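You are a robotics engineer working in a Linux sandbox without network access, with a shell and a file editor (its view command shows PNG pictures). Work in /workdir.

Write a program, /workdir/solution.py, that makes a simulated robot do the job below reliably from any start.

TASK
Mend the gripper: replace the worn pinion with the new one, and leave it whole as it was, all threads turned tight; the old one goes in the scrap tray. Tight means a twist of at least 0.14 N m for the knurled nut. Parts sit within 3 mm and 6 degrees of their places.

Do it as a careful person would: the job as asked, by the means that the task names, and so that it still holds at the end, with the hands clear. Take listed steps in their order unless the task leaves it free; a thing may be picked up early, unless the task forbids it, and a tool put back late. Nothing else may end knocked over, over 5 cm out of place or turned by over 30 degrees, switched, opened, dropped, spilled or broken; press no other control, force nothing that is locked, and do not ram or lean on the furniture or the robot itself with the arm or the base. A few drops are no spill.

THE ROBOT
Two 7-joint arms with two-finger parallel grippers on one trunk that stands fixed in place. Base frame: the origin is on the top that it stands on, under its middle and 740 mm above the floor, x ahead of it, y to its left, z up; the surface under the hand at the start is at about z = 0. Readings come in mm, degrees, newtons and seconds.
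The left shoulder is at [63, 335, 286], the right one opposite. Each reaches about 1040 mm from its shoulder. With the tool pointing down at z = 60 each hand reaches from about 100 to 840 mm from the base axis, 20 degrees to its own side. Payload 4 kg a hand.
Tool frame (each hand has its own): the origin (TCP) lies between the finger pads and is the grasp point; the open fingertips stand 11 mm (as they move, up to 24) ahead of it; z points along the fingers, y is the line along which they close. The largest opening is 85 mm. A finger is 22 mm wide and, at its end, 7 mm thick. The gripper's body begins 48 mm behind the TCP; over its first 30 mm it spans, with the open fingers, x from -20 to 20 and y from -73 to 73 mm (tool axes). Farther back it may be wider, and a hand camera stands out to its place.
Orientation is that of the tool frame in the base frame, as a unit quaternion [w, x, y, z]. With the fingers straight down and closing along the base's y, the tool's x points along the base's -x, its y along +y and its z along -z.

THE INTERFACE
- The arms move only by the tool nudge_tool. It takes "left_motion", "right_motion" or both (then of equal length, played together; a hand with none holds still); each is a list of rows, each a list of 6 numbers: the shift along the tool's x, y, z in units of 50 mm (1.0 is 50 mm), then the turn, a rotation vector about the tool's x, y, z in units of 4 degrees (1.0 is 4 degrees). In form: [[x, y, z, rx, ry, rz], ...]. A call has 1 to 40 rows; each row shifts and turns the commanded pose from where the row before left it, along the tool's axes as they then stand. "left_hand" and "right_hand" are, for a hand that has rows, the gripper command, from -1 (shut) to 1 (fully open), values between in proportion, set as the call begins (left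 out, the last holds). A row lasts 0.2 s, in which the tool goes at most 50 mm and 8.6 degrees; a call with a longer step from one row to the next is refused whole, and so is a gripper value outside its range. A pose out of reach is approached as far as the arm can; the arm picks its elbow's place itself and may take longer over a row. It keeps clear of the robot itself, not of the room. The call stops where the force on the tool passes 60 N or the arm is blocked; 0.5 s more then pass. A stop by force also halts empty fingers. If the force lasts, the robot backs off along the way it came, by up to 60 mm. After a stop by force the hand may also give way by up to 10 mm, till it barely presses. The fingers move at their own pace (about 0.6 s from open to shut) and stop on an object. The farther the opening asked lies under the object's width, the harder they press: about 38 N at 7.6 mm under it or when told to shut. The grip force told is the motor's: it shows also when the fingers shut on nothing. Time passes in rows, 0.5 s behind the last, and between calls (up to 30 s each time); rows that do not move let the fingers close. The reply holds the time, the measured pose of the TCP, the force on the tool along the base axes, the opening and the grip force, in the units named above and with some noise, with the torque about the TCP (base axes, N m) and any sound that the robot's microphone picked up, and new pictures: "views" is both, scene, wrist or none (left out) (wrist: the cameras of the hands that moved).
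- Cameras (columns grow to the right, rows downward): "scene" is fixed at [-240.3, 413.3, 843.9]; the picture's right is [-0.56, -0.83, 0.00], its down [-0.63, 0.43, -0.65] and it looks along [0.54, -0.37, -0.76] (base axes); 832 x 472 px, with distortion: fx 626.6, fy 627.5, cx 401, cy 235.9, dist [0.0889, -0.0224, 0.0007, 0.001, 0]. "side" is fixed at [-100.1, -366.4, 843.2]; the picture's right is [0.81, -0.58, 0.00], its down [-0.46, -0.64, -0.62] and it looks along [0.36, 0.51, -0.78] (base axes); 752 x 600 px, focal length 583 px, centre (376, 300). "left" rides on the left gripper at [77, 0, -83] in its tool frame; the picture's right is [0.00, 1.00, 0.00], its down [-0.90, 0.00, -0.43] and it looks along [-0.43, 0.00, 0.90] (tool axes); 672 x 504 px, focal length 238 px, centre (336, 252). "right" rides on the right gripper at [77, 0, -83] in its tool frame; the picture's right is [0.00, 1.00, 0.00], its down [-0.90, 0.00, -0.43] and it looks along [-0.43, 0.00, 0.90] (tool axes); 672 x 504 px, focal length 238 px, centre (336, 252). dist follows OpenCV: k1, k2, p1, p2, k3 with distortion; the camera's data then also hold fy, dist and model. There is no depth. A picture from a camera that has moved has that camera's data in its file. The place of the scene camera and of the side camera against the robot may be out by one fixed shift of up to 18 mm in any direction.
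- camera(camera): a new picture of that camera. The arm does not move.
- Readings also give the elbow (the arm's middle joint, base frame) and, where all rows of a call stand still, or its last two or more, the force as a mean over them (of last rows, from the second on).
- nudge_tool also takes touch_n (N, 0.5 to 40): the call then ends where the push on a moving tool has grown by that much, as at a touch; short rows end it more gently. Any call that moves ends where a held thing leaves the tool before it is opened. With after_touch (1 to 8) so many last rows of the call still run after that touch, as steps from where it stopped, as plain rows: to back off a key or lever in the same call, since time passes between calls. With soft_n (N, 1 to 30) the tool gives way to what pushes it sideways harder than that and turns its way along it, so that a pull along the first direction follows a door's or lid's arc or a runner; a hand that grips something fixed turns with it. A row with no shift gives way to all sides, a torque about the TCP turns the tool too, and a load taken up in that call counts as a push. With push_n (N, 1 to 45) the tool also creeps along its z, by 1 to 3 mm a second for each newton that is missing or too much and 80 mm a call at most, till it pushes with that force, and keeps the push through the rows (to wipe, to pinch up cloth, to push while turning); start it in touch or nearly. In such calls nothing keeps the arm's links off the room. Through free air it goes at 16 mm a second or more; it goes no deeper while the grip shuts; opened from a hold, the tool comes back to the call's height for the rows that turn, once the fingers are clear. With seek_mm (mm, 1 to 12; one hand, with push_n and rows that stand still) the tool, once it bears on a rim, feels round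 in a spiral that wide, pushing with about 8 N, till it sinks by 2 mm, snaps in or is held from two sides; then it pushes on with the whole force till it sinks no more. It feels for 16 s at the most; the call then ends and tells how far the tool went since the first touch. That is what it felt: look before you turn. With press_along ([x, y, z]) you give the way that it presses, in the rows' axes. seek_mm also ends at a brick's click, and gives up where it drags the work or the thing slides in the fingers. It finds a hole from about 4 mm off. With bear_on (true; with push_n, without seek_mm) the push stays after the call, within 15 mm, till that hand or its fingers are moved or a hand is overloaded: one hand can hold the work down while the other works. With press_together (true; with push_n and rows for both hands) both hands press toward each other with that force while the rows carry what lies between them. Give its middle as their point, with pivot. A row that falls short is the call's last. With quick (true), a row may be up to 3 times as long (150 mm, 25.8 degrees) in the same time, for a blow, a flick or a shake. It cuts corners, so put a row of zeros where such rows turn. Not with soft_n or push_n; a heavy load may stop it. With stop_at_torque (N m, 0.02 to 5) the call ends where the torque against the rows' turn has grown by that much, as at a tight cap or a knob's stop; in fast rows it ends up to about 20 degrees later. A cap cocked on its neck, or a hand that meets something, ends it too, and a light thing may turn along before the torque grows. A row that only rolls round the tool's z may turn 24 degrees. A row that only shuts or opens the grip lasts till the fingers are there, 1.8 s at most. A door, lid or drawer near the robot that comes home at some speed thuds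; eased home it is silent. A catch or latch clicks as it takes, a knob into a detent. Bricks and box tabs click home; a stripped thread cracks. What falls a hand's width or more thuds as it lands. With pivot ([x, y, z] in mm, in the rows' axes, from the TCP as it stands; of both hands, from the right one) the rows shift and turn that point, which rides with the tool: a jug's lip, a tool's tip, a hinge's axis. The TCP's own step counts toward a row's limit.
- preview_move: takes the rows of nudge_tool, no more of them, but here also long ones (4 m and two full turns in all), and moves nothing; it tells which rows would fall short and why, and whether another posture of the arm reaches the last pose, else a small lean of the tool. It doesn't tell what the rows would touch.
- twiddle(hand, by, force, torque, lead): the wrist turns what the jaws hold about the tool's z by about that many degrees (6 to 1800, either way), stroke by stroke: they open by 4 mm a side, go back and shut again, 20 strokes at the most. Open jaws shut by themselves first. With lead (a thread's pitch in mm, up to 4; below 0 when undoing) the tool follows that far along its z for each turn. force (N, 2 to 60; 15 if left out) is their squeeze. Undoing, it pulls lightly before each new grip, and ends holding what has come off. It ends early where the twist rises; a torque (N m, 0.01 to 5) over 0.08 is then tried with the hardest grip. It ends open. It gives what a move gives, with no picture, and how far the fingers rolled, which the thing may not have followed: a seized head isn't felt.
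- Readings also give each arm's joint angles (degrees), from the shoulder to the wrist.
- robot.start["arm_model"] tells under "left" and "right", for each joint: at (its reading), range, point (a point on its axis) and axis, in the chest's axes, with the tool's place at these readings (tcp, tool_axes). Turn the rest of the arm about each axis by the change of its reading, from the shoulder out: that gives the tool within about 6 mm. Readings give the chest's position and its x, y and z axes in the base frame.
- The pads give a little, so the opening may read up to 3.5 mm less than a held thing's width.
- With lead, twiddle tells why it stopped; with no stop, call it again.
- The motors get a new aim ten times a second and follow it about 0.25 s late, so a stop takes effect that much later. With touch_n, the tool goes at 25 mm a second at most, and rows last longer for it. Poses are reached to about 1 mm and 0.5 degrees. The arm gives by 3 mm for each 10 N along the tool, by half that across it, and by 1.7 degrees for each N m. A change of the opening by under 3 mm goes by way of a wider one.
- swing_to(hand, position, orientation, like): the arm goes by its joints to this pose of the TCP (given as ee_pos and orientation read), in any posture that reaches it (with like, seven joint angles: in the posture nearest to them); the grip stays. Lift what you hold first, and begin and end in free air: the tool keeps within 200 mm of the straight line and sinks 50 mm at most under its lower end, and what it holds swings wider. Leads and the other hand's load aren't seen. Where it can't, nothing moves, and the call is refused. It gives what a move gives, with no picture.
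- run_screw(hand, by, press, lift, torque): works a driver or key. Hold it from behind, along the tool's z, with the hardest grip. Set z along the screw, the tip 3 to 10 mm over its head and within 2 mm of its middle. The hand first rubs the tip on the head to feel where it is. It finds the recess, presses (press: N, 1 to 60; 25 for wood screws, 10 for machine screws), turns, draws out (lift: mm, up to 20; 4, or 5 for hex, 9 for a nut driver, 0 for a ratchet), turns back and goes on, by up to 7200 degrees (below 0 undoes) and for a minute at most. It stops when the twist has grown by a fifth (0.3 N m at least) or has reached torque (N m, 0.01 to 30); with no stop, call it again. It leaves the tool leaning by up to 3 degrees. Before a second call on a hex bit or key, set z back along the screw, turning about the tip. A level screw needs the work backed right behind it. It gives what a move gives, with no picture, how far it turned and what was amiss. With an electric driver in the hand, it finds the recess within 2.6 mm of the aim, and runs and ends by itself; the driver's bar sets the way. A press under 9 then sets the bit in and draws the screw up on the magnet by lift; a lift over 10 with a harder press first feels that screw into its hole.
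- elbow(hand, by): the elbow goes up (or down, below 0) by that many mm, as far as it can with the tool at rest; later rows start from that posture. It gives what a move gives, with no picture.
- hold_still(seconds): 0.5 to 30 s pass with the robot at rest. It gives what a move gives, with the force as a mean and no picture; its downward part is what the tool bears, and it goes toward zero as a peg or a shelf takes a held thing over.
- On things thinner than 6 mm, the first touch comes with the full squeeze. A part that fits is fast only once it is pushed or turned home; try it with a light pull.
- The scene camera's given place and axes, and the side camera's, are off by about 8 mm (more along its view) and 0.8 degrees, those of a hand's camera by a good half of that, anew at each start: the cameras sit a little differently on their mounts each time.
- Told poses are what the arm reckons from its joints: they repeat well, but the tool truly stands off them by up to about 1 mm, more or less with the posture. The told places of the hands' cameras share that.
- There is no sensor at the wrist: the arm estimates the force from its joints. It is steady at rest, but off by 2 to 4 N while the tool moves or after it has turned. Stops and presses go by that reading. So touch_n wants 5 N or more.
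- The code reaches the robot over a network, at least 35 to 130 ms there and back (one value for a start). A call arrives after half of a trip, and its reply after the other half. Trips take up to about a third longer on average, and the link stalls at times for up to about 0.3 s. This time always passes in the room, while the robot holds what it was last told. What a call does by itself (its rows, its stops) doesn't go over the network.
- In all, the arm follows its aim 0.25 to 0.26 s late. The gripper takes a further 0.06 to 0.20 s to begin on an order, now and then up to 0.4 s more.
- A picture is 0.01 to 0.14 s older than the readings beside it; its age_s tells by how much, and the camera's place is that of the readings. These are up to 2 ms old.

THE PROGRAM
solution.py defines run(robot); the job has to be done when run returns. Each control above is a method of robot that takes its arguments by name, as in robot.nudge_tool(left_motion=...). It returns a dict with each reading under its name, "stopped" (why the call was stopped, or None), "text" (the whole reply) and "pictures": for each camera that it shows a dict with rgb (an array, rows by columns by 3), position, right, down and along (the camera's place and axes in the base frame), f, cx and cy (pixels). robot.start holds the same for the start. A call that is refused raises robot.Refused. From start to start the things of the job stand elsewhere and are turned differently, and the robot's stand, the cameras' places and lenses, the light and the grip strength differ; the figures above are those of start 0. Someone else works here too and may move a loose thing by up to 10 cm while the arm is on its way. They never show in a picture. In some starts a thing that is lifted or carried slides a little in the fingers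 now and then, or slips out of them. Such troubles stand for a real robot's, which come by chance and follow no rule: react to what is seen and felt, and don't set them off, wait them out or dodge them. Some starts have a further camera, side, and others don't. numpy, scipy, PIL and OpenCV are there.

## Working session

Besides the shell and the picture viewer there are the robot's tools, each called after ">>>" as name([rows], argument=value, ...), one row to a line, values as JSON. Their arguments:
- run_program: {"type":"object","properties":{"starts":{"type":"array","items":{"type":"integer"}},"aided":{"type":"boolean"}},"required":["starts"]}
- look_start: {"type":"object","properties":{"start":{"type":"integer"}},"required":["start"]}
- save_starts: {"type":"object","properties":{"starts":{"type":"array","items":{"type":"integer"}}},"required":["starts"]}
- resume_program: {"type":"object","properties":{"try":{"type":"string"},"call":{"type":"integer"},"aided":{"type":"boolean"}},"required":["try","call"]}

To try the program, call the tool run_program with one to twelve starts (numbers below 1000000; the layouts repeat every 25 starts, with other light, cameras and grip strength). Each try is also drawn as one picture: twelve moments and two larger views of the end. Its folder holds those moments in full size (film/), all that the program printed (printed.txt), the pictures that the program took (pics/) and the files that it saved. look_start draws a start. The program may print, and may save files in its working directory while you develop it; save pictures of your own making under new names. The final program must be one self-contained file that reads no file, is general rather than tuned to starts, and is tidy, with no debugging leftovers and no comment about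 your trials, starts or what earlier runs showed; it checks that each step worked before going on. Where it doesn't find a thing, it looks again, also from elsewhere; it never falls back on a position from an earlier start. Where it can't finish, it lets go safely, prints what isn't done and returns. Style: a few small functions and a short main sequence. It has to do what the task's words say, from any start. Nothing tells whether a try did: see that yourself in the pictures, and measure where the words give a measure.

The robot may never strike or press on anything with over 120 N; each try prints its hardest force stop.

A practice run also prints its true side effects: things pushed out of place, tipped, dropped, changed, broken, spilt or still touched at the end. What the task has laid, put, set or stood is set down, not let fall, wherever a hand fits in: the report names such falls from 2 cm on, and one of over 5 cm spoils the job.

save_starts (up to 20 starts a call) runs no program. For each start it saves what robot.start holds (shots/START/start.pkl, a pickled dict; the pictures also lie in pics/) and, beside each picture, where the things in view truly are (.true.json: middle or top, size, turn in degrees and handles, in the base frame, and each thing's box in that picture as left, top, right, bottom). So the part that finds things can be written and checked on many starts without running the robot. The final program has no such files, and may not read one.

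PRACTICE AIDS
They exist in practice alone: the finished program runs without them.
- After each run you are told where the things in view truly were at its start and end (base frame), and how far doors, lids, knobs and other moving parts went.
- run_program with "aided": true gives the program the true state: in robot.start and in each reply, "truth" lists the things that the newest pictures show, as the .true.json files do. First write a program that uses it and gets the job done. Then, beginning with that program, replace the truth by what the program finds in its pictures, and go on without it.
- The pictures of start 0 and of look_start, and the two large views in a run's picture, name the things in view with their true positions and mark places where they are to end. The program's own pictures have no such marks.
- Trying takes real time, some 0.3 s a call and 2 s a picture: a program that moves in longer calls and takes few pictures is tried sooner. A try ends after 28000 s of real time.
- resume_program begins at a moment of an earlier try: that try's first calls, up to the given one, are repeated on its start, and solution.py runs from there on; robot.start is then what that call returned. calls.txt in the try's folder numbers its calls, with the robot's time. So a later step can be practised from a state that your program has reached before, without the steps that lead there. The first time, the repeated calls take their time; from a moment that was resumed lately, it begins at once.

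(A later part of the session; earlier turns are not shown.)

```bash
cd /workdir && cat src/c_motion.py src/d_parts.py
```

```text
# ---------------------------------------------------------------- hands
# A pose is (x, y, z, yaw, pitch, roll). With all angles at 0 the fingers point down and close
# along y, and the camera stands toward -x. A positive pitch leans the wrist away from the camera.

FINGERTIP = 23.0  # ahead of the TCP
CAMERA = np.array([77.0, 0.0, -83.0])  # in the tool frame
WRIST = 309.5  # behind the TCP
REACH = (258.0, 712.0)  # of the wrist from the shoulder
ROLL_RANGE = 125.0  # of the last joint, to either side


def pose_at(point, yaw, pitch=0.0):
    return np.array([*point, yaw, pitch, 0.0], float)


def raised(pose, by):
    return pose + [0, 0, by, 0, 0, 0]


def tool_axes(poses):
    return Rotation.from_euler("ZYX", np.asarray(poses)[..., 3:], degrees=True).as_matrix() * [-1, 1, -1]


def rows_between(a, b, step=35.0, spin=8.0):
    """Rows of nudge_tool for a straight move from pose a to pose b."""
    change = b - a
    if np.allclose(np.delete(change, 3), 0) and np.allclose(a[4:], 0):
        spin = max(spin, 23.0)
    count = int(np.ceil(max(np.linalg.norm(change[:3]) / step, np.abs(change[3:]).sum() / spin, 1)))
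    poses = a + np.outer(np.arange(count + 1) / count, change)
    axes = tool_axes(poses)
    shifts = np.einsum("nij,ni->nj", axes[:-1], np.diff(np.round(poses[:, :3] - a[:3], 1), axis=0))
    turns = Rotation.from_matrix(axes[:-1].mT @ axes[1:]).as_rotvec(degrees=True)
    return np.hstack([shifts / 50, turns / 4]).tolist()


class Hand:
    """One arm with its gripper and camera. `aim` is the commanded pose."""

    def __init__(self, robot, side):
        self.robot, self.side, self.reply = robot, side, robot.start
        self.outward = 1 if side == "left" else -1
        chest = np.array(robot.start["chest position"])
        self.base, self.shoulder = chest + np.array(robot.start["arm_model"][side]["point"][:2])
        self.mount = np.zeros(6)
        self.calibrated = False
        self.aim = self.pose()

    def read(self, name):
        return np.array(self.reply[f"{self.side}_{name}"])

    def pose(self):
        axes = Rotation.from_quat(np.roll(self.read("orientation"), -1)).as_matrix() * [-1, 1, -1]
        return self.unwound(np.r_[self.read("ee_pos"), Rotation.from_matrix(axes).as_euler("ZYX", degrees=True)])

    def easy_yaw(self, point):
        """The yaw at which the last joint is in the middle of its range."""
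        return bearing_of(np.asarray(point)[:3] - self.base) - 180

    def unwound(self, pose):
        easy = self.easy_yaw(pose)
        return np.r_[pose[:3], easy + wrap(pose[3] - easy), pose[4:]]

    def within_reach(self, pose):
        stretch = np.linalg.norm(pose[:3] - WRIST * tool_axes(pose)[:, 2] - self.shoulder)
        return REACH[0] < stretch < REACH[1] and abs(wrap(pose[3] - self.easy_yaw(pose))) <= ROLL_RANGE

    def can_follow(self, path):
        rows = [row for a, b in itertools.pairwise([self.aim, *path]) if not np.allclose(a, b)
                for row in rows_between(a, b, 400, 60)] or [STILL]
        return "fall short" not in self.robot.preview_move(**{f"{self.side}_motion": rows})["text"]

    def play(self, rows, gap=None, **options):
        """Run the rows; returns why they were stopped, or None."""
        if gap is not None:
            options[f"{self.side}_hand"] = float(np.clip(gap / 42.5 - 1, -1, 1))
        self.reply = self.robot.nudge_tool(**{f"{self.side}_motion": rows}, **options)
        stopped = self.reply["stopped"]
        if stopped:
            self.aim = self.pose()
        if stopped and "left the tool" in stopped:
            raise Mishap("it slipped out of the fingers")
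        return stopped

    def move(self, path, gap=None, step=35.0):
        """Go through free air along these poses, pausing where the way up or down meets the way across."""
        rows, upright = [], None
        for a, b in itertools.pairwise([self.aim, *path]):
            if not np.allclose(a, b):
                if rows and upright != (apart(a, b) < 1):
                    rows.append(STILL)
                rows += rows_between(a, b, step)
                upright = apart(a, b) < 1
        rows.append(STILL)
        stopped = any(self.play(rows[first:first + 40], gap) for first in range(0, len(rows), 40))
        error = np.abs(self.pose() - path[-1])
        if stopped or error[:3].max() > 5 or error[3:].max() > 4:
            self.aim = self.pose()
            raise Mishap(f"the {self.side} hand did not get where it was sent")
        self.aim = path[-1]

    def settle(self):
        """Make up for what the arm falls short of its aim."""
        if np.abs(self.pose() - self.aim).max() > 0.35:
            self.play(rows_between(self.pose(), self.aim) + [STILL])

    def feel_to(self, z, step=2.0, force=6.0):
        """Move straight up or down to z, or till the hand meets something; returns the height reached."""
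        goal = raised(self.aim, z - self.aim[2])
        stopped = self.play(rows_between(self.aim, goal, max(step, abs(z - self.aim[2]) / 39)), touch_n=force)
        reached = self.read("ee_pos")[2]
        self.aim = raised(goal, reached - z) if stopped else goal
        return reached

    def set_gap(self, gap):
        self.play([STILL], gap)
        return float(self.read("finger_gap"))

    def look(self):
        return View(self.robot.camera(camera=self.side)["pictures"][self.side], self.mount, self.read("finger_gap"))

    def raise_elbow(self):
        """The elbow wanders round the line from shoulder to wrist; bring it back to the top."""
        line = self.aim[:3] - WRIST * tool_axes(self.aim)[:, 2] - self.shoulder
        arm, top = (np.cross(line, np.cross(vector, line)) / (line @ line) for vector in (self.read("elbow") - self.shoulder, UP))
        top *= np.linalg.norm(arm) / np.linalg.norm(top)
        if angle_between(arm, top) > 20 + 0.3 * abs(self.aim[3] - self.easy_yaw(self.aim)):
            self.reply = self.robot.elbow(hand=self.side, by=float(top[2] - arm[2]))

    def swing_home(self):
        """From whatever posture, go high up to the arm's own side with the elbow up and the wrist unwound."""
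        self.move([raised(self.aim, max(0, 350 - self.aim[2]))])
        home = self.home()
        azimuth = -self.outward * (home[3] + 180)
        quaternion = np.roll(Rotation.from_matrix(tool_axes(home)).as_quat(), 1)
        self.reply = self.robot.swing_to(hand=self.side, position=home[:3].tolist(), orientation=quaternion.tolist(),
                                         like=[float(azimuth), 0, 0, 95, 0, 85, 0])
        self.aim = self.pose() if self.reply["stopped"] else home

    def home(self):
        point = at_height(self.base + [270, 130 * self.outward, 0], 360)
        return pose_at(point, self.easy_yaw(point))


# ---------------------------------------------------------------- the parts

@dataclass
class Kind:
    shape: Shape
    colours: tuple
    width: float  # between the fingers
    hold: float  # how far the fingertips reach down over it
    seat: float  # height of its top when fitted
    lead: float  # how far it slides on to get there
    topple: float  # the greatest tilt at which it is looked for
    period: float = 0.0  # turn after which it fits again; 0 if it is round

    @property
    def height(self):
        return -self.shape.hull[:, 2].min()

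    @property
    def radius(self):
        return max(apart(self.shape.hull, [0, 0]).max(), 14.0)

    @property
    def area(self):
        return max(np.pi * r * r + 2 * r * (x1 - x0) for r, x0, x1, *_ in self.shape.prisms)


STUD = 37.0  # from the axle
THREAD = 6.0  # turns, of 1 mm each, from tight till a nut is free
STROKE = 220.0  # how far the wrist turns a nut with one grip
TIGHTENING = 0.27  # N m; 0.14 counts as tight
NUT_SHAPE = Shape([(10.6, 0, 0, -14, 0), (7, 0, 0, -30, -14)], [(10.6, 0, 0, 0)])
BRIDGE_RIMS = [(14.8, 0, 0, -1), (17, -30, 30, -12), (17, -30, 30, -18), (3.6, -STUD, -STUD, -12), (3.6, STUD, STUD, -12)]
BRIDGE_SHAPE = Shape([(14.8, 0, 0, -12, -1), (17, -30, 30, -18, -12)], BRIDGE_RIMS)
BEARING_SHAPE = Shape([(11, 0, 0, -7, 0)], [(radius, 0, 0, z) for radius in (5.4, 8.7, 10.8) for z in (0, -7)])
PINION_SHAPE = Shape([(7.9, 0, 0, -12, -0.8), (13.5, 0, 0, -22, -12)],
                     [(7.9, 0, 0, -0.8), (3.6, 0, 0, -0.8), (3.6, 0, 0, -22)])
LID_SHAPE = Shape(BRIDGE_SHAPE.prisms + [(10.6, x, x, 4, 18) for x in (-STUD, STUD)],  # the bridge with its nuts
                  BRIDGE_RIMS[:2] + [(10.6, x, x, 18) for x in (-STUD, STUD)])
NUT = Kind(NUT_SHAPE, ("grey",), width=22, hold=15, seat=88, lead=10, topple=180)
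BRIDGE = Kind(BRIDGE_SHAPE, ("blue",), width=30, hold=9.5, seat=70, lead=15, topple=45, period=180)
BEARING = Kind(BEARING_SHAPE, ("red", "grey"), width=22, hold=5.5, seat=55, lead=8, topple=90)
NEW_PINION = Kind(PINION_SHAPE, ("gold",), width=16, hold=9, seat=48, lead=30, topple=115, period=30)
WORN_PINION = Kind(PINION_SHAPE, ("brown",), width=16, hold=9, seat=48, lead=30, topple=115)
HOUSING_BLOCKS = [  # half length along the studs, half length along the racks, least distance from the axle, top
    (55, 85, 0, 10), (48, 62, 0, 40), (4, 4, 0, 56), (12, 48, 33, 78), (44, 7, 30, 67)]


@dataclass
class Piece:
    name: str
    kind: Kind
    stud: int = 0  # which stud it goes on; 0 for the axle
    fit: Fit = None  # where it was last known to be
    seated: bool = False

    @property
    def hull(self):
        return self.fit.carry(self.kind.shape.hull)

    @property
    def middle(self):
        return self.fit.carry(-UP * self.kind.height / 2)


def tumbled(kind, middle, axes):
    """Poses, tilted every way, in which a piece may lie with its middle at this point."""
    turns = [turn(tilt * heading(way)) @ axes for tilt in np.arange(0, kind.topple + 1, 22.5)
             for way in np.linspace(0, 360, max(1, round(16 * np.sin(np.radians(tilt)))), endpoint=False)]
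    return [Fit(middle + turned[:, 2] * kind.height / 2, turned) for turned in turns]


def tooth_yaw(views, place):
    """The direction of one of the twelve teeth of an upright new pinion."""
    angles = np.arange(0, 360, 2.5)
    ring = place - 12 * UP + np.array([[r * heading(a) for a in angles] for r in (10.5, 11.5, 12.5)])
    gold = sum(view.sample(view.rgb[..., 0] - view.rgb[..., 2], ring).sum(axis=0) for view in views)
    return np.angle(gold @ np.exp(12j * np.radians(angles)), deg=True) / 12


# ---------------------------------------------------------------- the bench from above

class Ground:
    """A map of where the mat lies bare, and of how high the things on it may be."""
    CELL, CORNER, CELLS = 2.0, np.array([-160.0, -560.0]), (390, 620)
    CLUTTER, TALL, FAR = 32.0, 275.0, 440.0

    def __init__(self):
        self.points = np.dstack([np.indices(self.CELLS).transpose(1, 2, 0) * self.CELL + self.CORNER, np.zeros(self.CELLS)])
        self.bare = np.zeros(self.CELLS, bool)

    def learn(self, view):
        pixels, eye = view.project(self.points), view.camera()[0]
        plain = (apart(self.points, eye) < 0.3 * eye[2]) & (pixels.imag > 2) & (pixels.imag < 170)
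        self.bare = (sample(view.coloured("mat"), pixels) > 0.5) | (self.bare & ~plain)

    def cell(self, points):
        index = np.clip(np.round((np.asarray(points)[..., :2] - self.CORNER) / self.CELL), 0, np.array(self.CELLS) - 1)
        return tuple(np.moveaxis(index.astype(int), -1, 0))

    def off_limits(self):
        """Wide stretches without mat: the leaflet, what lies beyond the mat and what has not been seen."""
        covered = cv2.morphologyEx(np.uint8(~self.bare), cv2.MORPH_CLOSE, np.ones((5, 5)))
        wide = cv2.morphologyEx(covered, cv2.MORPH_OPEN, np.ones((81, 81)))
        wide = cv2.dilate(wide, np.ones((1, 35))) & cv2.morphologyEx(covered, cv2.MORPH_OPEN, np.ones((21, 21)))
        return (wide > 0) | (self.points[..., 0] > self.FAR)

    def heights(self):
        """What is off limits ahead is taken to slope up as the leaflet does, and to end in a wall."""
        rows, off_limits = np.arange(self.CELLS[0])[:, None], self.off_limits()
        depth = (rows - np.maximum.accumulate(np.where(off_limits & (self.points[..., 0] > 0), 0, rows))) * self.CELL
        depth = ndimage.maximum_filter(depth, (1, 25)) * off_limits
        covered = cv2.morphologyEx(np.uint8(~self.bare), cv2.MORPH_OPEN, np.ones((3, 3)))
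        heights = np.maximum(np.minimum(2.5 * depth, self.TALL), covered * self.CLUTTER)
        heights[self.points[..., 0] > self.FAR + 110] = 900
        return heights

    def patches(self, view, colour, z, area):
        """Patches of a colour at this height, each with the doubt that it is a thing of this area alone on the mat."""
        mask = view.sample(view.things([colour]), self.points + z * UP) > 0.5
        labels, _ = ndimage.label(ndimage.binary_closing(mask, iterations=2))
        misfits = np.abs(np.log(np.bincount(labels.ravel()) * self.CELL ** 2 / area))
        off_limits, found = self.off_limits(), []
        for label in np.flatnonzero(misfits[1:] < 1.8) + 1:
            points = self.points[labels == label]
            middle = points.mean(axis=0)
            if not off_limits[self.cell(middle)]:
                around = middle + (apart(points, middle).max() + 14) * np.array([heading(yaw) for yaw in YAWS])
                doubt = 100 * (1 - self.bare[self.cell(around)].mean()) + 100 * max(0, misfits[label] - 0.6)
                along = np.linalg.svd(points - middle, full_matrices=False)[2][0]
                found.append((doubt, Fit(at_height(middle, z), turn(UP * bearing_of(along)))))
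        return found


def hand_points(gap):
    """Points on the outside of the two fingers, and of the rest of the hand, in the tool frame."""
    fingers = [(x, side * (gap / 2 + out), z) for side in (-1, 1) for x in (-11, 0, 11)
               for out, z in ((0, FINGERTIP), (8, FINGERTIP), (16, 0))]
    knuckles = [(x, side * min(gap / 2 + 40, 73), -45) for side in (-1, 1) for x in (-20, 20)]
    body = [45 * heading(angle) - z * UP for angle in range(0, 360, 45) for z in (75, 130, 190, 250, 310)]
    camera = [(77 + x, y, -65) for x in (-25, 25) for y in (-30, 0, 30)]
    return np.array(fingers, float), np.array(knuckles + body + camera, float)
```

```bash
cd /workdir && cat src/e_bench.py
```

```text
# ---------------------------------------------------------------- getting about

PITCHES = (0, -10, 10, -20, 20, -30, 30, 40, 50, 58)
PITCH_RANGE = (-32.0, 60.0)  # beyond it, the camera or the hand's body comes too near the mat
LOOK_GAP = 70.0
LOOKOUTS = [("right", 300, -170, 0), ("right", 250, 30, 0), ("right", 230, 230, 20),
            ("right", 200, 130, -15), ("right", 350, 100, 0), ("right", 330, -300, 0),
            ("left", 330, 440, 0), ("left", 300, 200, 0), ("left", 180, 60, 0)]  # hand, x, y, pitch


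class Bench:
    """The two hands, and what is known of the things in front of them."""

    def __init__(self, robot):
        self.robot = robot
        self.hands = {side: Hand(robot, side) for side in ("right", "left")}
        self.hand = self.hands["right"]
        self.ground = Ground()
        self.views = []  # the last few pictures
        self.housing = None  # its x runs through the studs, its y along the racks
        self.pieces = []
        self.load = None  # the piece in the hand
        self.grip = None  # its pose in the tool frame

    def look(self):
        view = self.hand.look()
        self.ground.learn(view)
        self.views = self.views[-3:] + [view]
        return view

    def look_out(self, side, x, y, pitch):
        """A picture from high up, in a list that is empty if the hand cannot get there."""
        self.use(self.hands[side])
        there = self.travel(pose_at((x, y, 325), self.hand.easy_yaw((x, y, 0)), pitch), LOOK_GAP)
        return [self.look()] if there else []

    def heights(self, without=None):
        """How high things stand on each cell of the map."""
        points, heights = self.ground.points, self.ground.heights()
        if without is not None and without.fit is not None:
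            heights[(apart(points, without.middle) < without.kind.radius + 14) & (heights <= Ground.CLUTTER)] = 0
        if self.housing is not None:
            x, y, _ = np.abs((points - self.housing.place) @ self.housing.axes).transpose(2, 0, 1)
            for half_x, half_y, inner, top in HOUSING_BLOCKS:
                heights[(x < half_x) & (y < half_y) & (np.hypot(x, y) >= inner)] = top
        for piece in self.pieces:
            if piece.fit is not None and piece is not without and piece is not self.load:
                under = apart(points, piece.middle) < piece.kind.radius
                heights[under] = np.maximum(heights[under], piece.hull[:, 2].max())
        heights[apart(points, [0, 0]) < 62] = 115  # the foot of the trunk
        return ndimage.maximum_filter(heights, 3)

    def overlaps(self, poses, gap, heights):
        """For each pose, how far the fingers with their load, and the rest of the hand, dip into what is there."""
        fingers, rest = hand_points(gap)
        if self.load:
            fingers = np.vstack([fingers, self.grip.carry(self.load.kind.shape.hull)])
        places = [poses[:, None, :3] + points @ tool_axes(poses).mT for points in (fingers, rest)]
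        return [heights[self.ground.cell(points)] - points[..., 2] for points in places]

    def path_over(self, stops, gap, heights):
        """Poses along straight legs through the stops, each raised above what stands on or near the way."""
        legs = []
        for a, b in itertools.pairwise(stops):
            count = np.clip(np.ceil(max(apart(a, b) / 34, np.abs(b - a)[3:].sum() / 15.8)), 1, 32 // (len(stops) - 1))
            legs.append(np.linspace(a, b, 3 * int(count), endpoint=False))
        poses = np.vstack([*legs, stops[-1]])
        needed = poses[:, 2] + np.hstack(self.overlaps(poses, gap, heights)).max(axis=1) + 12
        z = np.maximum(poses[:, 2], ndimage.maximum_filter1d(needed, 9))
        poses[:, 2] = np.minimum(np.maximum.accumulate(z), np.maximum.accumulate(z[::-1])[::-1])
        return [*poses[::3], stops[-1]]

    def travel(self, goal, gap=None, hover=0.0):
        """Go over whatever is in the way to `hover` above the goal; False if the arm cannot."""
        hand, heights = self.hand, np.maximum(self.heights(), Ground.CLUTTER - 6)
        goal = hand.unwound(goal)
        end = raised(goal, hover)
        middle = (hand.aim + end) / 2
        detours = [[], [(260, np.clip(middle[1], -120, 180), middle[2])], [(230, 50, 250)]]
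        paths = [self.path_over([hand.aim, *(pose_at(point, hand.easy_yaw(point)) for point in detour), end],
                                gap or hand.read("finger_gap"), heights) for detour in detours]
        for path in sorted(paths, key=lambda path: np.abs(np.diff([hand.aim, *path], axis=0)).sum()):
            if hand.can_follow(path + [goal]):
                hand.move(path, gap)
                hand.raise_elbow()
                if hover:
                    hand.settle()
                return True
        return False

    def ranked(self, hand, poses, gap, costs=0.0, target=None):
        """Those of the poses that the hand can take, the easiest first."""
        heights, poses = self.heights(without=target), np.array(poses).reshape(-1, 6)
        for other in self.hands.values():
            heights[apart(self.ground.points, other.base) < 54] = 400
        fingers, rest = self.overlaps(poses, gap, heights)
        strains = [0.02 * abs(wrap(pose[3] - hand.easy_yaw(pose))) + 0.5 * abs(pose[4]) for pose in poses]
        costs = costs + np.maximum(fingers, 0).mean(axis=1) + 0.1 * np.maximum(rest.max(axis=1) + 40, 0) + strains
        clear = (fingers.max(axis=1) <= Ground.CLUTTER + 1) & (rest.max(axis=1) < -5)
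        return [poses[index] for index in np.argsort(costs) if clear[index] and hand.within_reach(poses[index])]

    def reach(self, poses, gap=None, hover=0.0, **preferences):
        """Bring the hand to `hover` above the easiest of these poses; returns that pose, or None."""
        poses = self.ranked(self.hand, poses, gap or self.hand.read("finger_gap"), **preferences)
        for index in np.unique(np.geomspace(1, len(poses), 24).astype(int)) - 1 if poses else ():
            if self.travel(poses[index], gap, hover):
                return self.hand.unwound(poses[index])
        return None

    def hands_for(self, point):
        """The hands in the order in which they suit for taking something there; the right one is preferred."""
        poses = np.array([pose_at(at_height(point, max(point[2], 45)), yaw, pitch) for yaw in YAWS for pitch in PITCHES])
        poses[:, :3] -= FINGERTIP * tool_axes(poses)[:, :, 2]
        leans = {hand: min([abs(pose[4]) for pose in self.ranked(hand, poses, 30)], default=99) for hand in self.hands.values()}
        return sorted(leans, key=lambda hand: leans[hand] - 15 * (hand.side == "right") - 10 * (hand is self.hand))

    def use(self, hand):
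        """Work with this hand from now on; the other one gets out of its way."""
        if hand is not self.hand:
            if not self.travel(self.hand.home()):
                raise Trouble("an arm cannot get out of the other one's way")
            self.hand = hand
            if not hand.calibrated and all(piece.seated for piece in self.pieces if piece.kind is NUT):
                calibrate(self, self.housing)


# ---------------------------------------------------------------- finding things

def survey(bench):
    """Bring both arms into a known posture, map the bench and measure where the housing stands."""
    waiting = [bench.hands["left"], bench.hands["right"]]
    for hand in waiting * 2:
        with contextlib.suppress(bench.robot.Refused):
            if hand in waiting:
                hand.swing_home()
                waiting.remove(hand)
    if waiting:
        raise Trouble("the arms cannot be brought into their working posture")
    views = []
    for lookout in [lookout for lookout in LOOKOUTS if lookout[0] == "right"]:
        views += bench.look_out(*lookout)
        guesses = [(doubt + 0.3 * apart(guess.place, view.camera()[0]), guess) for view in views if len(views) >= 3
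                   for doubt, guess in bench.ground.patches(view, "blue", BRIDGE.seat - 8, BRIDGE.area)]
        for _, guess in sorted(guesses, key=lambda pair: pair[0])[:2]:
            bench.housing = calibrate(bench, guess)
            if bench.housing:
                bench.ground, bench.views = Ground(), views
                for view in views:
                    bench.ground.learn(view)
                return
    raise Trouble("the gripper to be mended was not found")


def calibrate(bench, guess):
    """Look at the bridge and its nuts from all round, to learn how the camera sits; returns the housing's pose or None."""
    hand, sightings = bench.hand, []
    marks = np.array([(-STUD, 0, 18), (STUD, 0, 18), (0, 0, -1)])
    rings = [Shape([], [(radius, 0, 0, 0)]) for radius in (10.6, 10.6, 14.8)]
    lid = Fit(at_height(guess.place, BRIDGE.seat), guess.axes)
    for back, aside, z, roll in [(20, 0, 240, 0), (40, 45, 175, 55), (0, 0, 135, 110), (50, -25, 135, 45),
                                 (0, 0, 135, -10), (30, -45, 175, -60), (0, 0, 135, -110), (40, 0, 135, -70)]:
        yaw = hand.easy_yaw(lid.place) + roll
        pose = pose_at(at_height(lid.place, z) + turn(UP * yaw) @ [back, aside, 0], yaw)
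        if not hand.within_reach(pose) or not bench.travel(pose, 85):
            continue
        view = hand.look()
        seen = fit_shape(LID_SHAPE, [view], [lid], (20, 20, 15), (0, 0, 7), blurs=(4, 1.5, 0))
        note("lid", seen.place, seen.yaw, seen.match)
        if seen.match > 0.25:
            fits = [fit_shape(ring, [view], [Fit(mark, np.eye(3))], (1.5, 1.5, 0), blurs=(0,), batches=1)
                    for ring, mark in zip(rings, seen.carry(marks))]
            sightings.append((view, view.project(np.array([fit.place for fit in fits]))))
            lid = Fit(at_height(seen.place, BRIDGE.seat), seen.axes) if len(sightings) == 1 else lid
        elif not sightings:
            break

    def errors(unknown):
        hand.mount[:] = unknown[:6]
        points = Fit(at_height(unknown[6:8], BRIDGE.seat), turn(UP * unknown[8])).carry(marks)
        misses = np.concatenate([view.project(points) - pixels for view, pixels in sightings])
        return np.r_[misses.real, misses.imag, unknown[:3] / 20, unknown[3:6] / 2]

    if len(sightings) >= 4:
        best = optimize.least_squares(errors, np.r_[np.zeros(6), lid.place[:2], lid.yaw], loss="soft_l1", f_scale=0.5).x
        note("calibration", best, np.median(np.abs(errors(best))), np.abs(errors(best)).max())
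        if np.median(np.abs(errors(best))) < 0.7:
            hand.calibrated = True
            return Fit(at_height(best[6:8], 0), turn(UP * best[8]))
    hand.mount[:] = 0
    return None


def look_at(bench, point, views):
    """Add a close picture of the point to these views, from a side that differs from theirs."""
    offsets = np.array([(0, 0, 55), (55, 0, 70), (30, 70, 70), (30, -70, 70)])  # of the point in the tool frame
    poses = np.array([pose_at(point, yaw, pitch) for _ in offsets for yaw in YAWS for pitch in (0, -15, 15, 30)])
    axes, offsets = tool_axes(poses), np.repeat(offsets, len(poses) // len(offsets), axis=0)
    poses[:, :3] -= np.einsum("nij,nj->ni", axes, offsets)
    poses[:, 2] += np.clip(bench.overlaps(poses, LOOK_GAP, bench.heights())[0].max(axis=1) + 14, 0, 80)
    rays = poses[:, :3] + axes @ CAMERA - point
    costs = 0.04 * apart(offsets, [0, 0]) + 0.3 * np.maximum(angle_between(rays, UP) - 32, 0)
    for view in views:
        costs += 0.4 * np.maximum(48 - angle_between(rays, view.camera()[0] - point), 0)
    if bench.reach(poses, LOOK_GAP, costs=costs) is not None:
        views.append(bench.look())


def measure(bench, piece, guess):
    """Look closely at a place; the pose of the piece there, upright or fallen over, or None."""
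    kind, views = piece.kind, []
    twist = (0, 0, 12 * (kind is BRIDGE))
    bench.use(bench.hands_for(guess.place)[0])
    for _ in range(2):
        look_at(bench, guess.place, views)
    if len(views) < 2:
        return None, views
    fit = fit_shape(kind.shape, views, [guess], (9, 9, 9), twist)
    if fit.match > 0.38 and fit.tilt < 1:
        return fit, views
    spots = at_height(guess.place, 0) + np.mgrid[-30:31:2.5, -30:31:2.5, 3:100:2.5].reshape(3, -1).T
    spots = spots[spots[:, 2] < bench.heights(without=piece)[bench.ground.cell(spots)] + kind.height + 8]
    blob = blob_among(spots, views, kind.colours, kind.radius)
    if blob is None:
        return None, views
    upright = turn(UP * guess.yaw)
    fit = fit_shape(kind.shape, views, [Fit(blob + UP * kind.height / 2, upright)], (7, 7, 15), twist, batches=10)
    if fit.match > 0.38:
        return fit, views
    look_at(bench, blob, views)
    fit = fit_shape(kind.shape, views, tumbled(kind, blob, upright), (7, 7, 8), (13, 13, twist[2]), (3, 1.5), batches=2)
    fit = fit_shape(kind.shape, views, [fit], (3, 3, 3), (10, 10, 5))
    note("tumbled", piece.name, fit.place, fit.axes[:, 2], fit.match)
    return fit if fit.match > 0.27 else None, views


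def guesses_for(bench, piece):
    """Places where the piece may be: where it last was, then where its colour shows from ever more lookouts."""
    kind, last, found, tried = piece.kind, piece.fit, [], []
    if last:
        yield last
    near = (last or bench.housing).place
    lookouts = sorted(LOOKOUTS, key=lambda lookout: apart(lookout[1:3], near) + 400 * (lookout[0] == "left"))
    for patience, lookout in zip(itertools.count(130, 40), [None, *lookouts]):
        for view in bench.look_out(*lookout) if lookout else bench.views:
            found += [(doubt + (min(apart(patch.place, near), 250) * 0.6 if last else 0), patch) for colour in kind.colours
                      for doubt, patch in bench.ground.patches(view, colour, 0.7 * kind.height, kind.area)]
        for doubt, patch in sorted(found, key=lambda pair: pair[0]):
            taken = [other.middle for other in bench.pieces if other is not piece and other.fit is not None]
            if doubt < patience and all(apart(patch.place, place) > 18 for place in tried + taken):
                note("guess", piece.name, patch.place, doubt)
                tried.append(patch.place)
                yield Fit(at_height(patch.place, kind.height), patch.axes)


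def locate(bench, piece):
    """Find a piece and measure its pose."""
    twins = [other for other in bench.pieces if other is not piece and other.kind.shape is piece.kind.shape and other.fit]
    for guess in guesses_for(bench, piece):
        fit, views = measure(bench, piece, guess)
        note("locate", piece.name, guess.place, (fit or guess).place, (fit or guess).yaw, (fit or guess).tilt, fit and fit.match, truth_of(bench, piece, fit or guess))
        if fit and all(apart(fit.place, twin.fit.place) > 12 for twin in twins):
            if piece.kind is NEW_PINION and fit.tilt < 1:
                fit.axes = turn(UP * tooth_yaw(views, fit.place))
            piece.fit = fit
            bottom = piece.hull[:, 2].min()
            fit.place[2] -= bottom if abs(bottom) < 2 else 0  # it lies on the mat
            return
    raise Trouble(f"the {piece.name} was not found")


def seen_at(bench, piece, fit, within):
    """Whether a new picture shows the piece upright within so many millimetres of this pose."""
    seen = fit_shape(piece.kind.shape, [bench.look()], [fit], (within + 2, within + 2, 0), (0, 0, 3), batches=2)
    note("seen_at", piece.name, fit.place, seen.place - fit.place, seen.match, truth_of(bench, piece, fit))
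    return seen.match > 0.25 and apart(seen.place, fit.place) < within


def find_tray(bench):
    area = 130 * 100
    for lookout in sorted(LOOKOUTS, key=lambda lookout: (lookout[0] == "left", lookout[2] > 0, -lookout[2])):
        for view in bench.look_out(*lookout):
            for doubt, patch in sorted(bench.ground.patches(view, "red", 8, area), key=lambda pair: pair[0]):
                note("tray", patch.place, doubt)
                if doubt < 60:
                    return patch.place
    raise Trouble("the scrap tray was not found")
```

```bash
cd /workdir && cat src/f_job.py src/dev.py
```

```text
# ---------------------------------------------------------------- taking and setting down

def seat_of(bench, piece):
    return Fit(bench.housing.carry(np.array([piece.stud * STUD, 0, piece.kind.seat])), bench.housing.axes)


def is_mounted(bench, piece):
    """Whether the piece stands on its axle or stud, home or not."""
    seat = seat_of(bench, piece).place
    return piece.fit.tilt < 10 and apart(piece.fit.place, seat) < 3 and piece.fit.place[2] > seat[2] - 3


def working_yaw(bench):
    """A yaw at which the fingers pass between the studs and the jaws of the racks."""
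    easy = bench.hands["right"].easy_yaw(bench.housing.place)
    return easy + min((wrap(bench.housing.yaw + slant - easy, 180) for slant in (-55, 55)), key=abs)


def square_grasp(kind, place, yaw):
    return pose_at(place + UP * (FINGERTIP - kind.hold), yaw)


def upright_pitch(axis):
    """The pitch of the hand at which this direction of the tool frame points up."""
    return np.degrees(np.arctan2(axis[0], -axis[2]))


def grasps(piece):
    """Poses, with their costs, that take a loose piece as deeply as its shape and what it lies on allow."""
    kind, fit, axis = piece.kind, piece.fit, piece.fit.axes[:, 2]
    yaws = YAWS
    if 10 < fit.tilt < 170:
        yaws = bearing_of(axis) + np.array([0, 180])
    elif kind.period:
        yaws = [fit.yaw + slant + step for slant in (-55, 55) for step in np.arange(0, 360, kind.period)]
    tips = np.array([(x, side * (kind.width / 2 + out), 0) for x in range(-11, 12, 2) for side in (-1, 1) for out in (1, 7)])
    floor = piece.hull[:, 2].min() + 1.4
    for yaw, pitch in itertools.product(yaws, PITCHES):
        axes = tool_axes(pose_at(fit.place, yaw, pitch))
        depths = sorted(np.arange(kind.hold, 2, -1), key=lambda depth: depth * axis @ axes[:, 2])
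        for depth, shift in itertools.product(depths, (0, -4, 4, -7, 7)):
            tip = fit.place - depth * axis + shift * axes[:, 0]
            points = tip + tips @ axes.T
            if points[:, 2].min() > floor and not kind.shape.holds((points - fit.place) @ fit.axes - 1.5 * UP).any():
                level = upright_pitch(axis @ axes)
                cost = kind.hold - depth + 0.3 * abs(level) + max(0, level - PITCH_RANGE[1], PITCH_RANGE[0] - level)
                yield pose_at(tip - FINGERTIP * axes[:, 2], yaw, pitch), cost
                break


def close_on(bench, piece, pose):
    """Go down round the piece and grip it."""
    hand, width = bench.hand, piece.kind.width
    if hand.feel_to(pose[2], step=4, force=8) > pose[2] + 2.5:
        raise Mishap("the fingers met something on their way down")
    if not -3.5 < hand.set_gap(width - 9) - width < 1.5:
        raise Mishap("the fingers did not close on it")
    axes = tool_axes(pose)
    bench.grip = Fit((piece.fit.place - hand.read("ee_pos")) @ axes * [1, 0, 1], axes.T @ piece.fit.axes)


def is_held(bench):
    hand = bench.hand
    return bench.load and hand.read("finger_force") > 5 and -3.5 < hand.read("finger_gap") - bench.load.kind.width < 2


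def check_grip(bench):
    if not is_held(bench):
        raise Mishap("it is no longer in the fingers")


def lift(bench, piece, by):
    """Raise the gripped piece slowly and make sure that it came along."""
    bench.load, piece.seated = piece, False
    goal = bench.hand.aim[2] + by
    if bench.hand.feel_to(goal, step=4, force=15) < goal - 3:
        bench.load = None
        raise Mishap("it is stuck")
    check_grip(bench)


def let_go(bench):
    """Open the fingers a little and draw them up."""
    hand, bench.load = bench.hand, None
    hand.set_gap(max(hand.read("finger_gap") + 10, 26))
    hand.move([raised(hand.aim, min(45, max(0, 330 - hand.aim[2])))], step=15)


def take_out(bench, piece):
    """Lift a piece off the axle or the studs."""
    pose = bench.hand.unwound(square_grasp(piece.kind, piece.fit.place, working_yaw(bench)))
    if not bench.travel(pose, piece.kind.width + 9, hover=piece.kind.hold + 12):
        raise Trouble("the housing is out of reach")
    close_on(bench, piece, pose)
    lift(bench, piece, piece.kind.lead + 6)


def pick_up(bench, piece):
    options = list(grasps(piece))
    for hand in bench.hands_for(piece.middle) if options else ():
        bench.use(hand)
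        poses, costs = zip(*options)
        pose = bench.reach(poses, piece.kind.width + 14, hover=26, costs=np.array(costs), target=piece)
        if pose is not None:
            close_on(bench, piece, pose)
            return lift(bench, piece, 20)
    raise Mishap("the hands cannot get at it")


def take(bench, piece):
    """Get a piece into the hand, off the housing or from wherever it lies."""
    if not piece.seated:
        locate(bench, piece)
    if is_mounted(bench, piece):
        bench.use(bench.hands["right"])
        (unscrew if piece.kind is NUT else take_out)(bench, piece)
    else:
        pick_up(bench, piece)


def take_squarely(bench, piece):
    """Get a piece into the right hand, upright and from straight above; if need be, stand it somewhere better first."""
    for _ in range(4):
        take(bench, piece)
        if bench.hand.side == "right" and abs(bench.hand.aim[4]) < 3 and piece.fit.tilt < 1:
            return
        put_aside(bench)
    raise Mishap("it does not stand up")


def held_at(bench):
    pose = bench.hand.pose()
    return Fit(pose[:3] + tool_axes(pose) @ bench.grip.place, tool_axes(pose) @ bench.grip.axes)


def set_down(bench, points, leans=(0,)):
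    """Stand the piece in the hand, as upright as the hand can turn it, on the first of these points that it reaches."""
    hand, piece = bench.hand, bench.load
    pitch = np.clip(upright_pitch(bench.grip.axes[:, 2]), *PITCH_RANGE)
    for point in points:
        poses = np.array([pose_at(point, yaw, pitch + lean) for yaw in YAWS for lean in leans])
        hulls = bench.grip.carry(piece.kind.shape.hull) @ tool_axes(poses).mT
        poses[:, :3] -= np.c_[hulls[..., :2].mean(axis=1), hulls[..., 2].min(axis=1)]
        pose = bench.reach(poses, hover=18)
        if pose is not None:
            break
    else:
        raise Mishap("there is no place to set it down")
    check_grip(bench)
    reached = hand.feel_to(pose[2] - 6, force=5)
    note("set_down", piece.name, point, reached - pose[2])
    if reached > pose[2] + 9:
        bench.ground.bare[apart(bench.ground.points, point) < 20] = False
        raise Mishap("something is in the way")
    piece.fit = Fit(point + UP * piece.kind.height, turn(UP * held_at(bench).yaw))
    let_go(bench)
    if not seen_at(bench, piece, piece.fit, within=5):
        locate(bench, piece)


def free_spots(bench, radius):
    """Bare places on the mat that the right hand reaches well, the roomiest and nearest to the housing first."""
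    points, heights = bench.ground.points, bench.heights()
    room = ndimage.distance_transform_edt(heights == 0) * Ground.CELL
    headroom = ndimage.distance_transform_edt(heights < 100) * Ground.CELL
    headroom = np.minimum(headroom, apart(points, bench.hands["left"].base) - 70)
    stretch = apart(points, bench.hands["right"].base)
    merit = (np.minimum(room - radius, 35) + 0.3 * np.minimum(headroom, 110) + 0.2 * np.minimum(points[..., 0], 120)
             - 0.05 * apart(points, bench.housing.place))
    merit[(room < radius + 5) | (stretch < 280) | (stretch > 620)] = -np.inf
    for _ in range(20):
        spot = points[np.unravel_index(np.argmax(merit), merit.shape)]
        if np.isfinite(merit.max()):
            yield spot
        merit[apart(points, spot) < 50] = -np.inf


def put_aside(bench):
    set_down(bench, free_spots(bench, bench.load.kind.radius))


def free_hand(bench):
    """After a mishap: set down what the hand still holds, or keep in mind where it was lost, and draw back."""
    for _ in range(2):
        with contextlib.suppress(Mishap):
            if is_held(bench):
                return put_aside(bench)
    if is_held(bench):
        bench.hand.feel_to(FINGERTIP)
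    if bench.load:
        lost, piece = held_at(bench), bench.load
        below = bench.heights(without=piece)[bench.ground.cell(lost.place)]
        z = piece.kind.height + 0.6 * below * (below > Ground.CLUTTER)
        piece.fit = Fit(at_height(lost.place, z), turn(UP * lost.yaw))
    let_go(bench)


# ---------------------------------------------------------------- fitting and screwing

def slide_on(bench, piece, yaw, short=0.0):
    """Lower the piece in the hand on to its axle or stud until it stands `short` above its seat."""
    hand, seat, hover = bench.hand, seat_of(bench, piece), piece.kind.lead - short + 6
    pose = hand.unwound(pose_at(seat.place + short * UP, yaw))
    pose[:3] -= tool_axes(pose) @ bench.grip.place
    if not bench.travel(pose, hover=hover):
        raise Trouble("the housing is out of reach")
    check_grip(bench)
    note("in_hand", seen_at(bench, piece, held_at(bench), 3))
    hand.feel_to(pose[2] - 3)
    note("slide_on", piece.name, pose, hand.aim[2] - pose[2])
    if hand.aim[2] > pose[2] + 1.5:
        hand.play([STILL] * 3, push_n=7, seek_mm=3)
        hand.aim = hand.pose()
    for twist in (7, -7, 14) if piece.kind is NEW_PINION else ():
        if 6 < hand.aim[2] - pose[2] < 14:  # its teeth stand on those of the racks
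            hand.move([raised(hand.aim, 3), raised(pose, 14) + [0, 0, 0, twist, 0, 0]])
            hand.feel_to(pose[2] - 3)
    check_grip(bench)
    if hand.aim[2] > pose[2] + 1.8:
        hand.move([raised(hand.aim, pose[2] + hover + 4 - hand.aim[2])], step=5)
        raise Mishap("it does not go on")
    piece.fit = seat


def confirm_seated(bench, piece):
    seat = seat_of(bench, piece)
    if not seen_at(bench, piece, seat, within=1.6):
        locate(bench, piece)
        if np.abs(piece.fit.place - seat.place).max() > 2.2 or piece.fit.tilt > 6:
            raise Mishap("it does not sit home")
    piece.fit, piece.seated = seat, True


def stroke(hand, by, squeeze):
    """Grip the nut and roll the wrist."""
    if abs(hand.set_gap(NUT.width - squeeze) - NUT.width) > 3:
        raise Mishap("it is not between the fingers")
    hand.move([hand.aim + [0, 0, 0, by, 0, 0]])


def wind_back(hand, pose):
    hand.set_gap(NUT.width + 8)
    hand.move([hand.aim + [0, 0, 0, pose[3] - hand.aim[3], 0, 0], pose])


def comes_free(hand):
    """Pull a little at the gripped nut: the arm gives if the thread still holds."""
    start, aim = hand.read("ee_pos")[2], hand.aim
    hand.play(rows_between(aim, raised(aim, 5), 1.7) + [STILL])
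    hand.aim = raised(aim, 5)
    note("pull", hand.read("ee_pos")[2] - start, hand.read("force"))
    if hand.read("ee_pos")[2] > start + 3:
        return True
    hand.move([aim])
    return False


def unscrew(bench, nut):
    """Turn a nut off its stud, stroke by stroke, and lift it."""
    hand, undone = bench.hand, np.clip(nut.fit.place[2] - NUT.seat, 0, THREAD)
    pose = square_grasp(NUT, nut.fit.place, hand.easy_yaw(nut.fit.place))
    if not bench.travel(pose, NUT.width + 10, hover=NUT.hold + 10):
        raise Trouble("the housing is out of reach")
    pose[3] -= STROKE / 2
    hand.move([raised(pose, NUT.hold + 10)])
    close_on(bench, nut, pose)
    for turns in undone + np.arange(1, 16) * STROKE / 360:
        stroke(hand, STROKE, 9)
        if turns > THREAD and comes_free(hand):
            return lift(bench, nut, 10)
        wind_back(hand, raised(pose, min(turns, THREAD) - undone))
    raise Mishap("it does not come off")


def run_down(hand, seat):
    """Turn the nut that has been set on its stud down with a light grip, then tighten it."""
    start = square_grasp(NUT, seat.place + (THREAD - 0.3) * UP, hand.easy_yaw(seat.place) + STROKE / 2)
    hand.move([raised(start, -1.2) - [0, 0, 0, STROKE / 2, 0, 0]])
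    stroke(hand, -STROKE / 2, 9)
    for turns in (np.arange(8) + 0.5) * STROKE / 360:
        wind_back(hand, raised(start, -turns))
        stroke(hand, -STROKE, 4)
    wind_back(hand, square_grasp(NUT, seat.place + UP, hand.easy_yaw(seat.place)))
    for _ in range(2):
        hand.reply = hand.robot.twiddle(hand=hand.side, by=900, lead=1.0, torque=TIGHTENING)
        hand.aim = hand.pose()
        if "torque" in (hand.reply["stopped"] or ""):
            return
    raise Mishap("it does not come tight")


# ---------------------------------------------------------------- the job

def fetch(bench, piece):
    """Find the spare part, and bring it near if it is not well within the right hand's reach."""
    locate(bench, piece)
    if bench.hand.side == "left" or apart(piece.fit.place, bench.hands["right"].base) > 620:
        pick_up(bench, piece)
        put_aside(bench)


def take_off(bench, piece):
    """Park a piece on the mat, unless it has already come to lie there."""
    if not piece.seated:
        locate(bench, piece)
    if bench.heights(without=piece)[bench.ground.cell(piece.middle)] > 0:
        take(bench, piece)
        put_aside(bench)


def scrap(bench, piece):
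    tray = find_tray(bench)
    take_squarely(bench, piece)
    outward = heading(bearing_of(tray - bench.hand.base))
    set_down(bench, [at_height(tray, 4) + 18 * outward], leans=(0, -7, -14, -21))
    around = at_height(piece.middle, 4) + 18 * np.array([heading(yaw) for yaw in YAWS])
    view = bench.views[-1]
    note("in_tray", [view.sample(view.coloured(colour), around).mean() for colour in ("mat", "red")])
    if view.sample(view.coloured("mat"), around).mean() > 0.15 or apart(piece.middle, tray) > 60:
        raise Mishap("it is not in the tray")


def fit_in(bench, piece):
    """Put a piece on the axle, its teeth or holes in line, and see that it is home."""
    take_squarely(bench, piece)
    yaw = working_yaw(bench)
    if piece.kind.period:
        lead = held_at(bench).yaw - bench.hand.pose()[3]
        ideal = yaw if piece.kind is NEW_PINION else bench.hand.easy_yaw(bench.housing.place)
        yaw = ideal + wrap(bench.housing.yaw - lead - ideal, piece.kind.period)
    slide_on(bench, piece, yaw)
    let_go(bench)
    confirm_seated(bench, piece)


def screw_on(bench, nut):
    take_squarely(bench, nut)
    seat = seat_of(bench, nut)
    slide_on(bench, nut, bench.hand.easy_yaw(seat.place), short=THREAD - 0.3)
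    bench.load = None
    run_down(bench.hand, seat)
    let_go(bench)
    confirm_seated(bench, nut)


def persist(bench, step, piece):
    """Do a step; after a mishap, look where the piece is now and begin the step again."""
    for _ in range(6):
        try:
            return step(bench, piece)
        except (Mishap, bench.robot.Refused) as mishap:
            print(f"The {piece.name}: {mishap}.")
            note("MISHAP", piece.name, mishap)
            piece.seated = False
            free_hand(bench)
    raise Trouble(f"the {piece.name} gives trouble again and again")


def run(robot):
    bench = Bench(robot)
    nuts = [Piece("first nut", NUT, stud=-1), Piece("second nut", NUT, stud=1)]
    bridge, bearing = Piece("bridge", BRIDGE), Piece("bearing", BEARING)
    worn, new = Piece("worn pinion", WORN_PINION), Piece("new pinion", NEW_PINION)
    bench.pieces = [*nuts, bridge, bearing, worn, new]
    steps = [(fetch, new), *((take_off, piece) for piece in (*nuts, bridge, bearing)), (scrap, worn),
             *((fit_in, piece) for piece in (new, bearing, bridge)), *((screw_on, nut) for nut in nuts)]
    try:
        survey(bench)
        for piece in (*nuts, bridge, bearing, worn):
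            piece.fit, piece.seated = seat_of(bench, piece), True
        while steps:
            persist(bench, *steps[0])
            steps.pop(0)
    except (Trouble, robot.Refused) as trouble:
        undone = ", ".join(f"{step.__name__.replace('_', ' ')} the {piece.name}" for step, piece in steps)
        print(f"Stopped, because {trouble}. Not done: {undone}.")
        with contextlib.suppress(Trouble, robot.Refused):
            free_hand(bench)
    with contextlib.suppress(Trouble, robot.Refused):
        bench.travel(bench.hand.home())


# ======== development wrapper (not part of the final program) ========
import pickle as _pickle, time as _time, traceback as _tb
_trace = open('trace.txt', 'w')
_log = []
def note(*a):
    _trace.write('   # ' + ' '.join(str(np.round(x, 2).tolist()) if isinstance(x, (np.ndarray, float, np.floating)) else str(x) for x in a) + '\n'); _trace.flush()
class _Spy:
    def __init__(self, robot):
        self._r = robot; self.start = robot.start; self.Refused = robot.Refused; self._n = 0; self._seen = {}; self.last = robot.start; self.truth = []
    def __getattr__(self, name):
        f = getattr(self._r, name)
        def call(**k):
            self._n += 1
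            side = k.get('hand') or k.get('camera') or ('left' if 'left_motion' in k else 'right')
            try:
                r = f(**k)
            except self.Refused as e:
                _trace.write(f'{self._n} {name} REFUSED {e}\n'); raise
            opts = {a: (round(b, 2) if isinstance(b, float) else b) for a, b in k.items() if not a.endswith('motion') and a not in ('hand', 'camera', 'orientation', 'like')}
            s = f"{self._n} {name[:5]} {side[0]}{len(k.get(side + '_motion', []))} {opts or ''} "
            if name == 'preview_move':
                s += r['text'][:150].replace('\n', ' ')
            elif f'{side}_ee_pos' in r:
                self.last = r
                ax = Rotation.from_quat(np.roll(r[f'{side}_orientation'], -1)).as_matrix()
                e = Rotation.from_matrix(ax * [-1, 1, -1]).as_euler('ZYX', degrees=True)
                s += f"t{r['clock']} {r[side + '_ee_pos']} {np.round(e, 1).tolist()} F{r[side + '_force']} Mz{r[side + '_moment'][2]} g{r[side + '_finger_gap']}/{r[side + '_finger_force']} J{np.round(r[side + '_joint angles']).astype(int).tolist()}"
                if r.get('stopped'): s += ' STOP ' + r['stopped'][:110]
                s += ' '.join(' !' + l[:160] for l in r['text'].split('\n') if l and not l.startswith(('left', 'right', 'chest', 'clock', 'stopped', 'pic')))
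                for t in r.get('truth', []):
                    if 'centre' in t and t['name'] in ('pinion', 'worn pinion', 'ball bearing', 'bearing bridge', 'knurled nut') and r[side + '_finger_force'] > 4:
                        rel = ax.T @ (np.array(t['centre']) - r[side + '_ee_pos'])
                        if np.linalg.norm(rel - [0, 0, 22]) < 12: s += f" <{t['name']} rel{np.round(rel, 1).tolist()} tilt{t['tilt']}>"
            if r.get('truth'): self.truth = r['truth']
            _log.append((self._n, name, k, {a: b for a, b in r.items() if a != 'pictures'}, {c: {a: b for a, b in p.items() if a != 'rgb'} for c, p in r.get('pictures', {}).items()}))
            _trace.write(s.replace(', ', ',') + '\n'); _trace.flush()
            return r
        return call
_run = run
def run(robot):
    t0 = _time.time(); spy = _Spy(robot)
    try:
        (experiment if 'experiment' in globals() else _run)(spy)
    except Exception:
        print(_tb.format_exc()[-900:])
    import resource; print('real', round(_time.time() - t0), 'sim', spy.last['clock'], 'calls', spy._n, 'MB', resource.getrusage(resource.RUSAGE_SELF).ru_maxrss // 1024)
    _pickle.dump(_log, open('log.pkl', 'wb'))
_NAMES = {'first nut': 'knurled nut', 'second nut': 'knurled nut', 'nut': 'knurled nut', 'bridge': 'bearing bridge', 'bearing': 'ball bearing', 'worn pinion': 'worn pinion', 'new pinion': 'pinion'}
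def truth_of(bench, piece, fit):
    ts = [t for t in bench.robot.truth if t['name'] == _NAMES[piece.name] and 'centre' in t]
    if not ts: return ''
    t = min(ts, key=lambda t: apart(t['centre'], fit.place))
    return f"TRUE {t['centre']} yaw {t['yaw']} tilt {t['tilt']}"
def restore(robot, run, fitted=()):
    """Rebuild the bench's state for a resumed try."""
    import json, re
    robot.start = dict(robot.start)
    robot.start.setdefault('arm_model', {s: {'point': [[60, y * 330, -128.3], [63, y * 334.5, 0]]} for s, y in (('left', 1), ('right', -1))})
    bench = Bench(robot)
    line = [l for l in open(f'/workdir/runs/{run}/trace.txt') if '# calibration' in l][0]
    c = np.array(json.loads(line[line.index('['):line.index(']') + 1]))
    bench.hand.mount[:] = c[:6]; bench.hand.calibrated = True
    bench.housing = Fit(at_height(c[6:8], 0), turn(UP * c[8]))
    bench.hand.move([raised(bench.hand.aim, max(0, 325 - bench.hand.aim[2]))])
    things = {}
    for l in LOOKOUTS[:3]:
        bench.look_out(*l)
        for t in robot.truth:
            if 'centre' in t: things[t['name'], tuple(np.round(np.array(t['centre'][:2]) / 8))] = t
    kinds = {'nut': NUT, 'bridge': BRIDGE, 'bearing': BEARING, 'worn pinion': WORN_PINION, 'new pinion': NEW_PINION}
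    for name, kind in kinds.items():
        for (n, _), t in things.items():
            if n == _NAMES[name]:
                fit = Fit(np.array(t['centre']) + UP * kind.height / 2, turn(UP * (t['yaw'] + 90)))
                bench.pieces.append(Piece(name, kind, (-1, 1)[len(bench.pieces) % 2] * (kind is NUT), fit, t['centre'][2] > 30))
    return bench
def true_place(bench, piece, near):
    ts = [t for t in bench.robot.truth if t['name'] == _NAMES[piece.name] and 'centre' in t]
    return min(ts, key=lambda t: apart(t['centre'], near)) if ts else None
```

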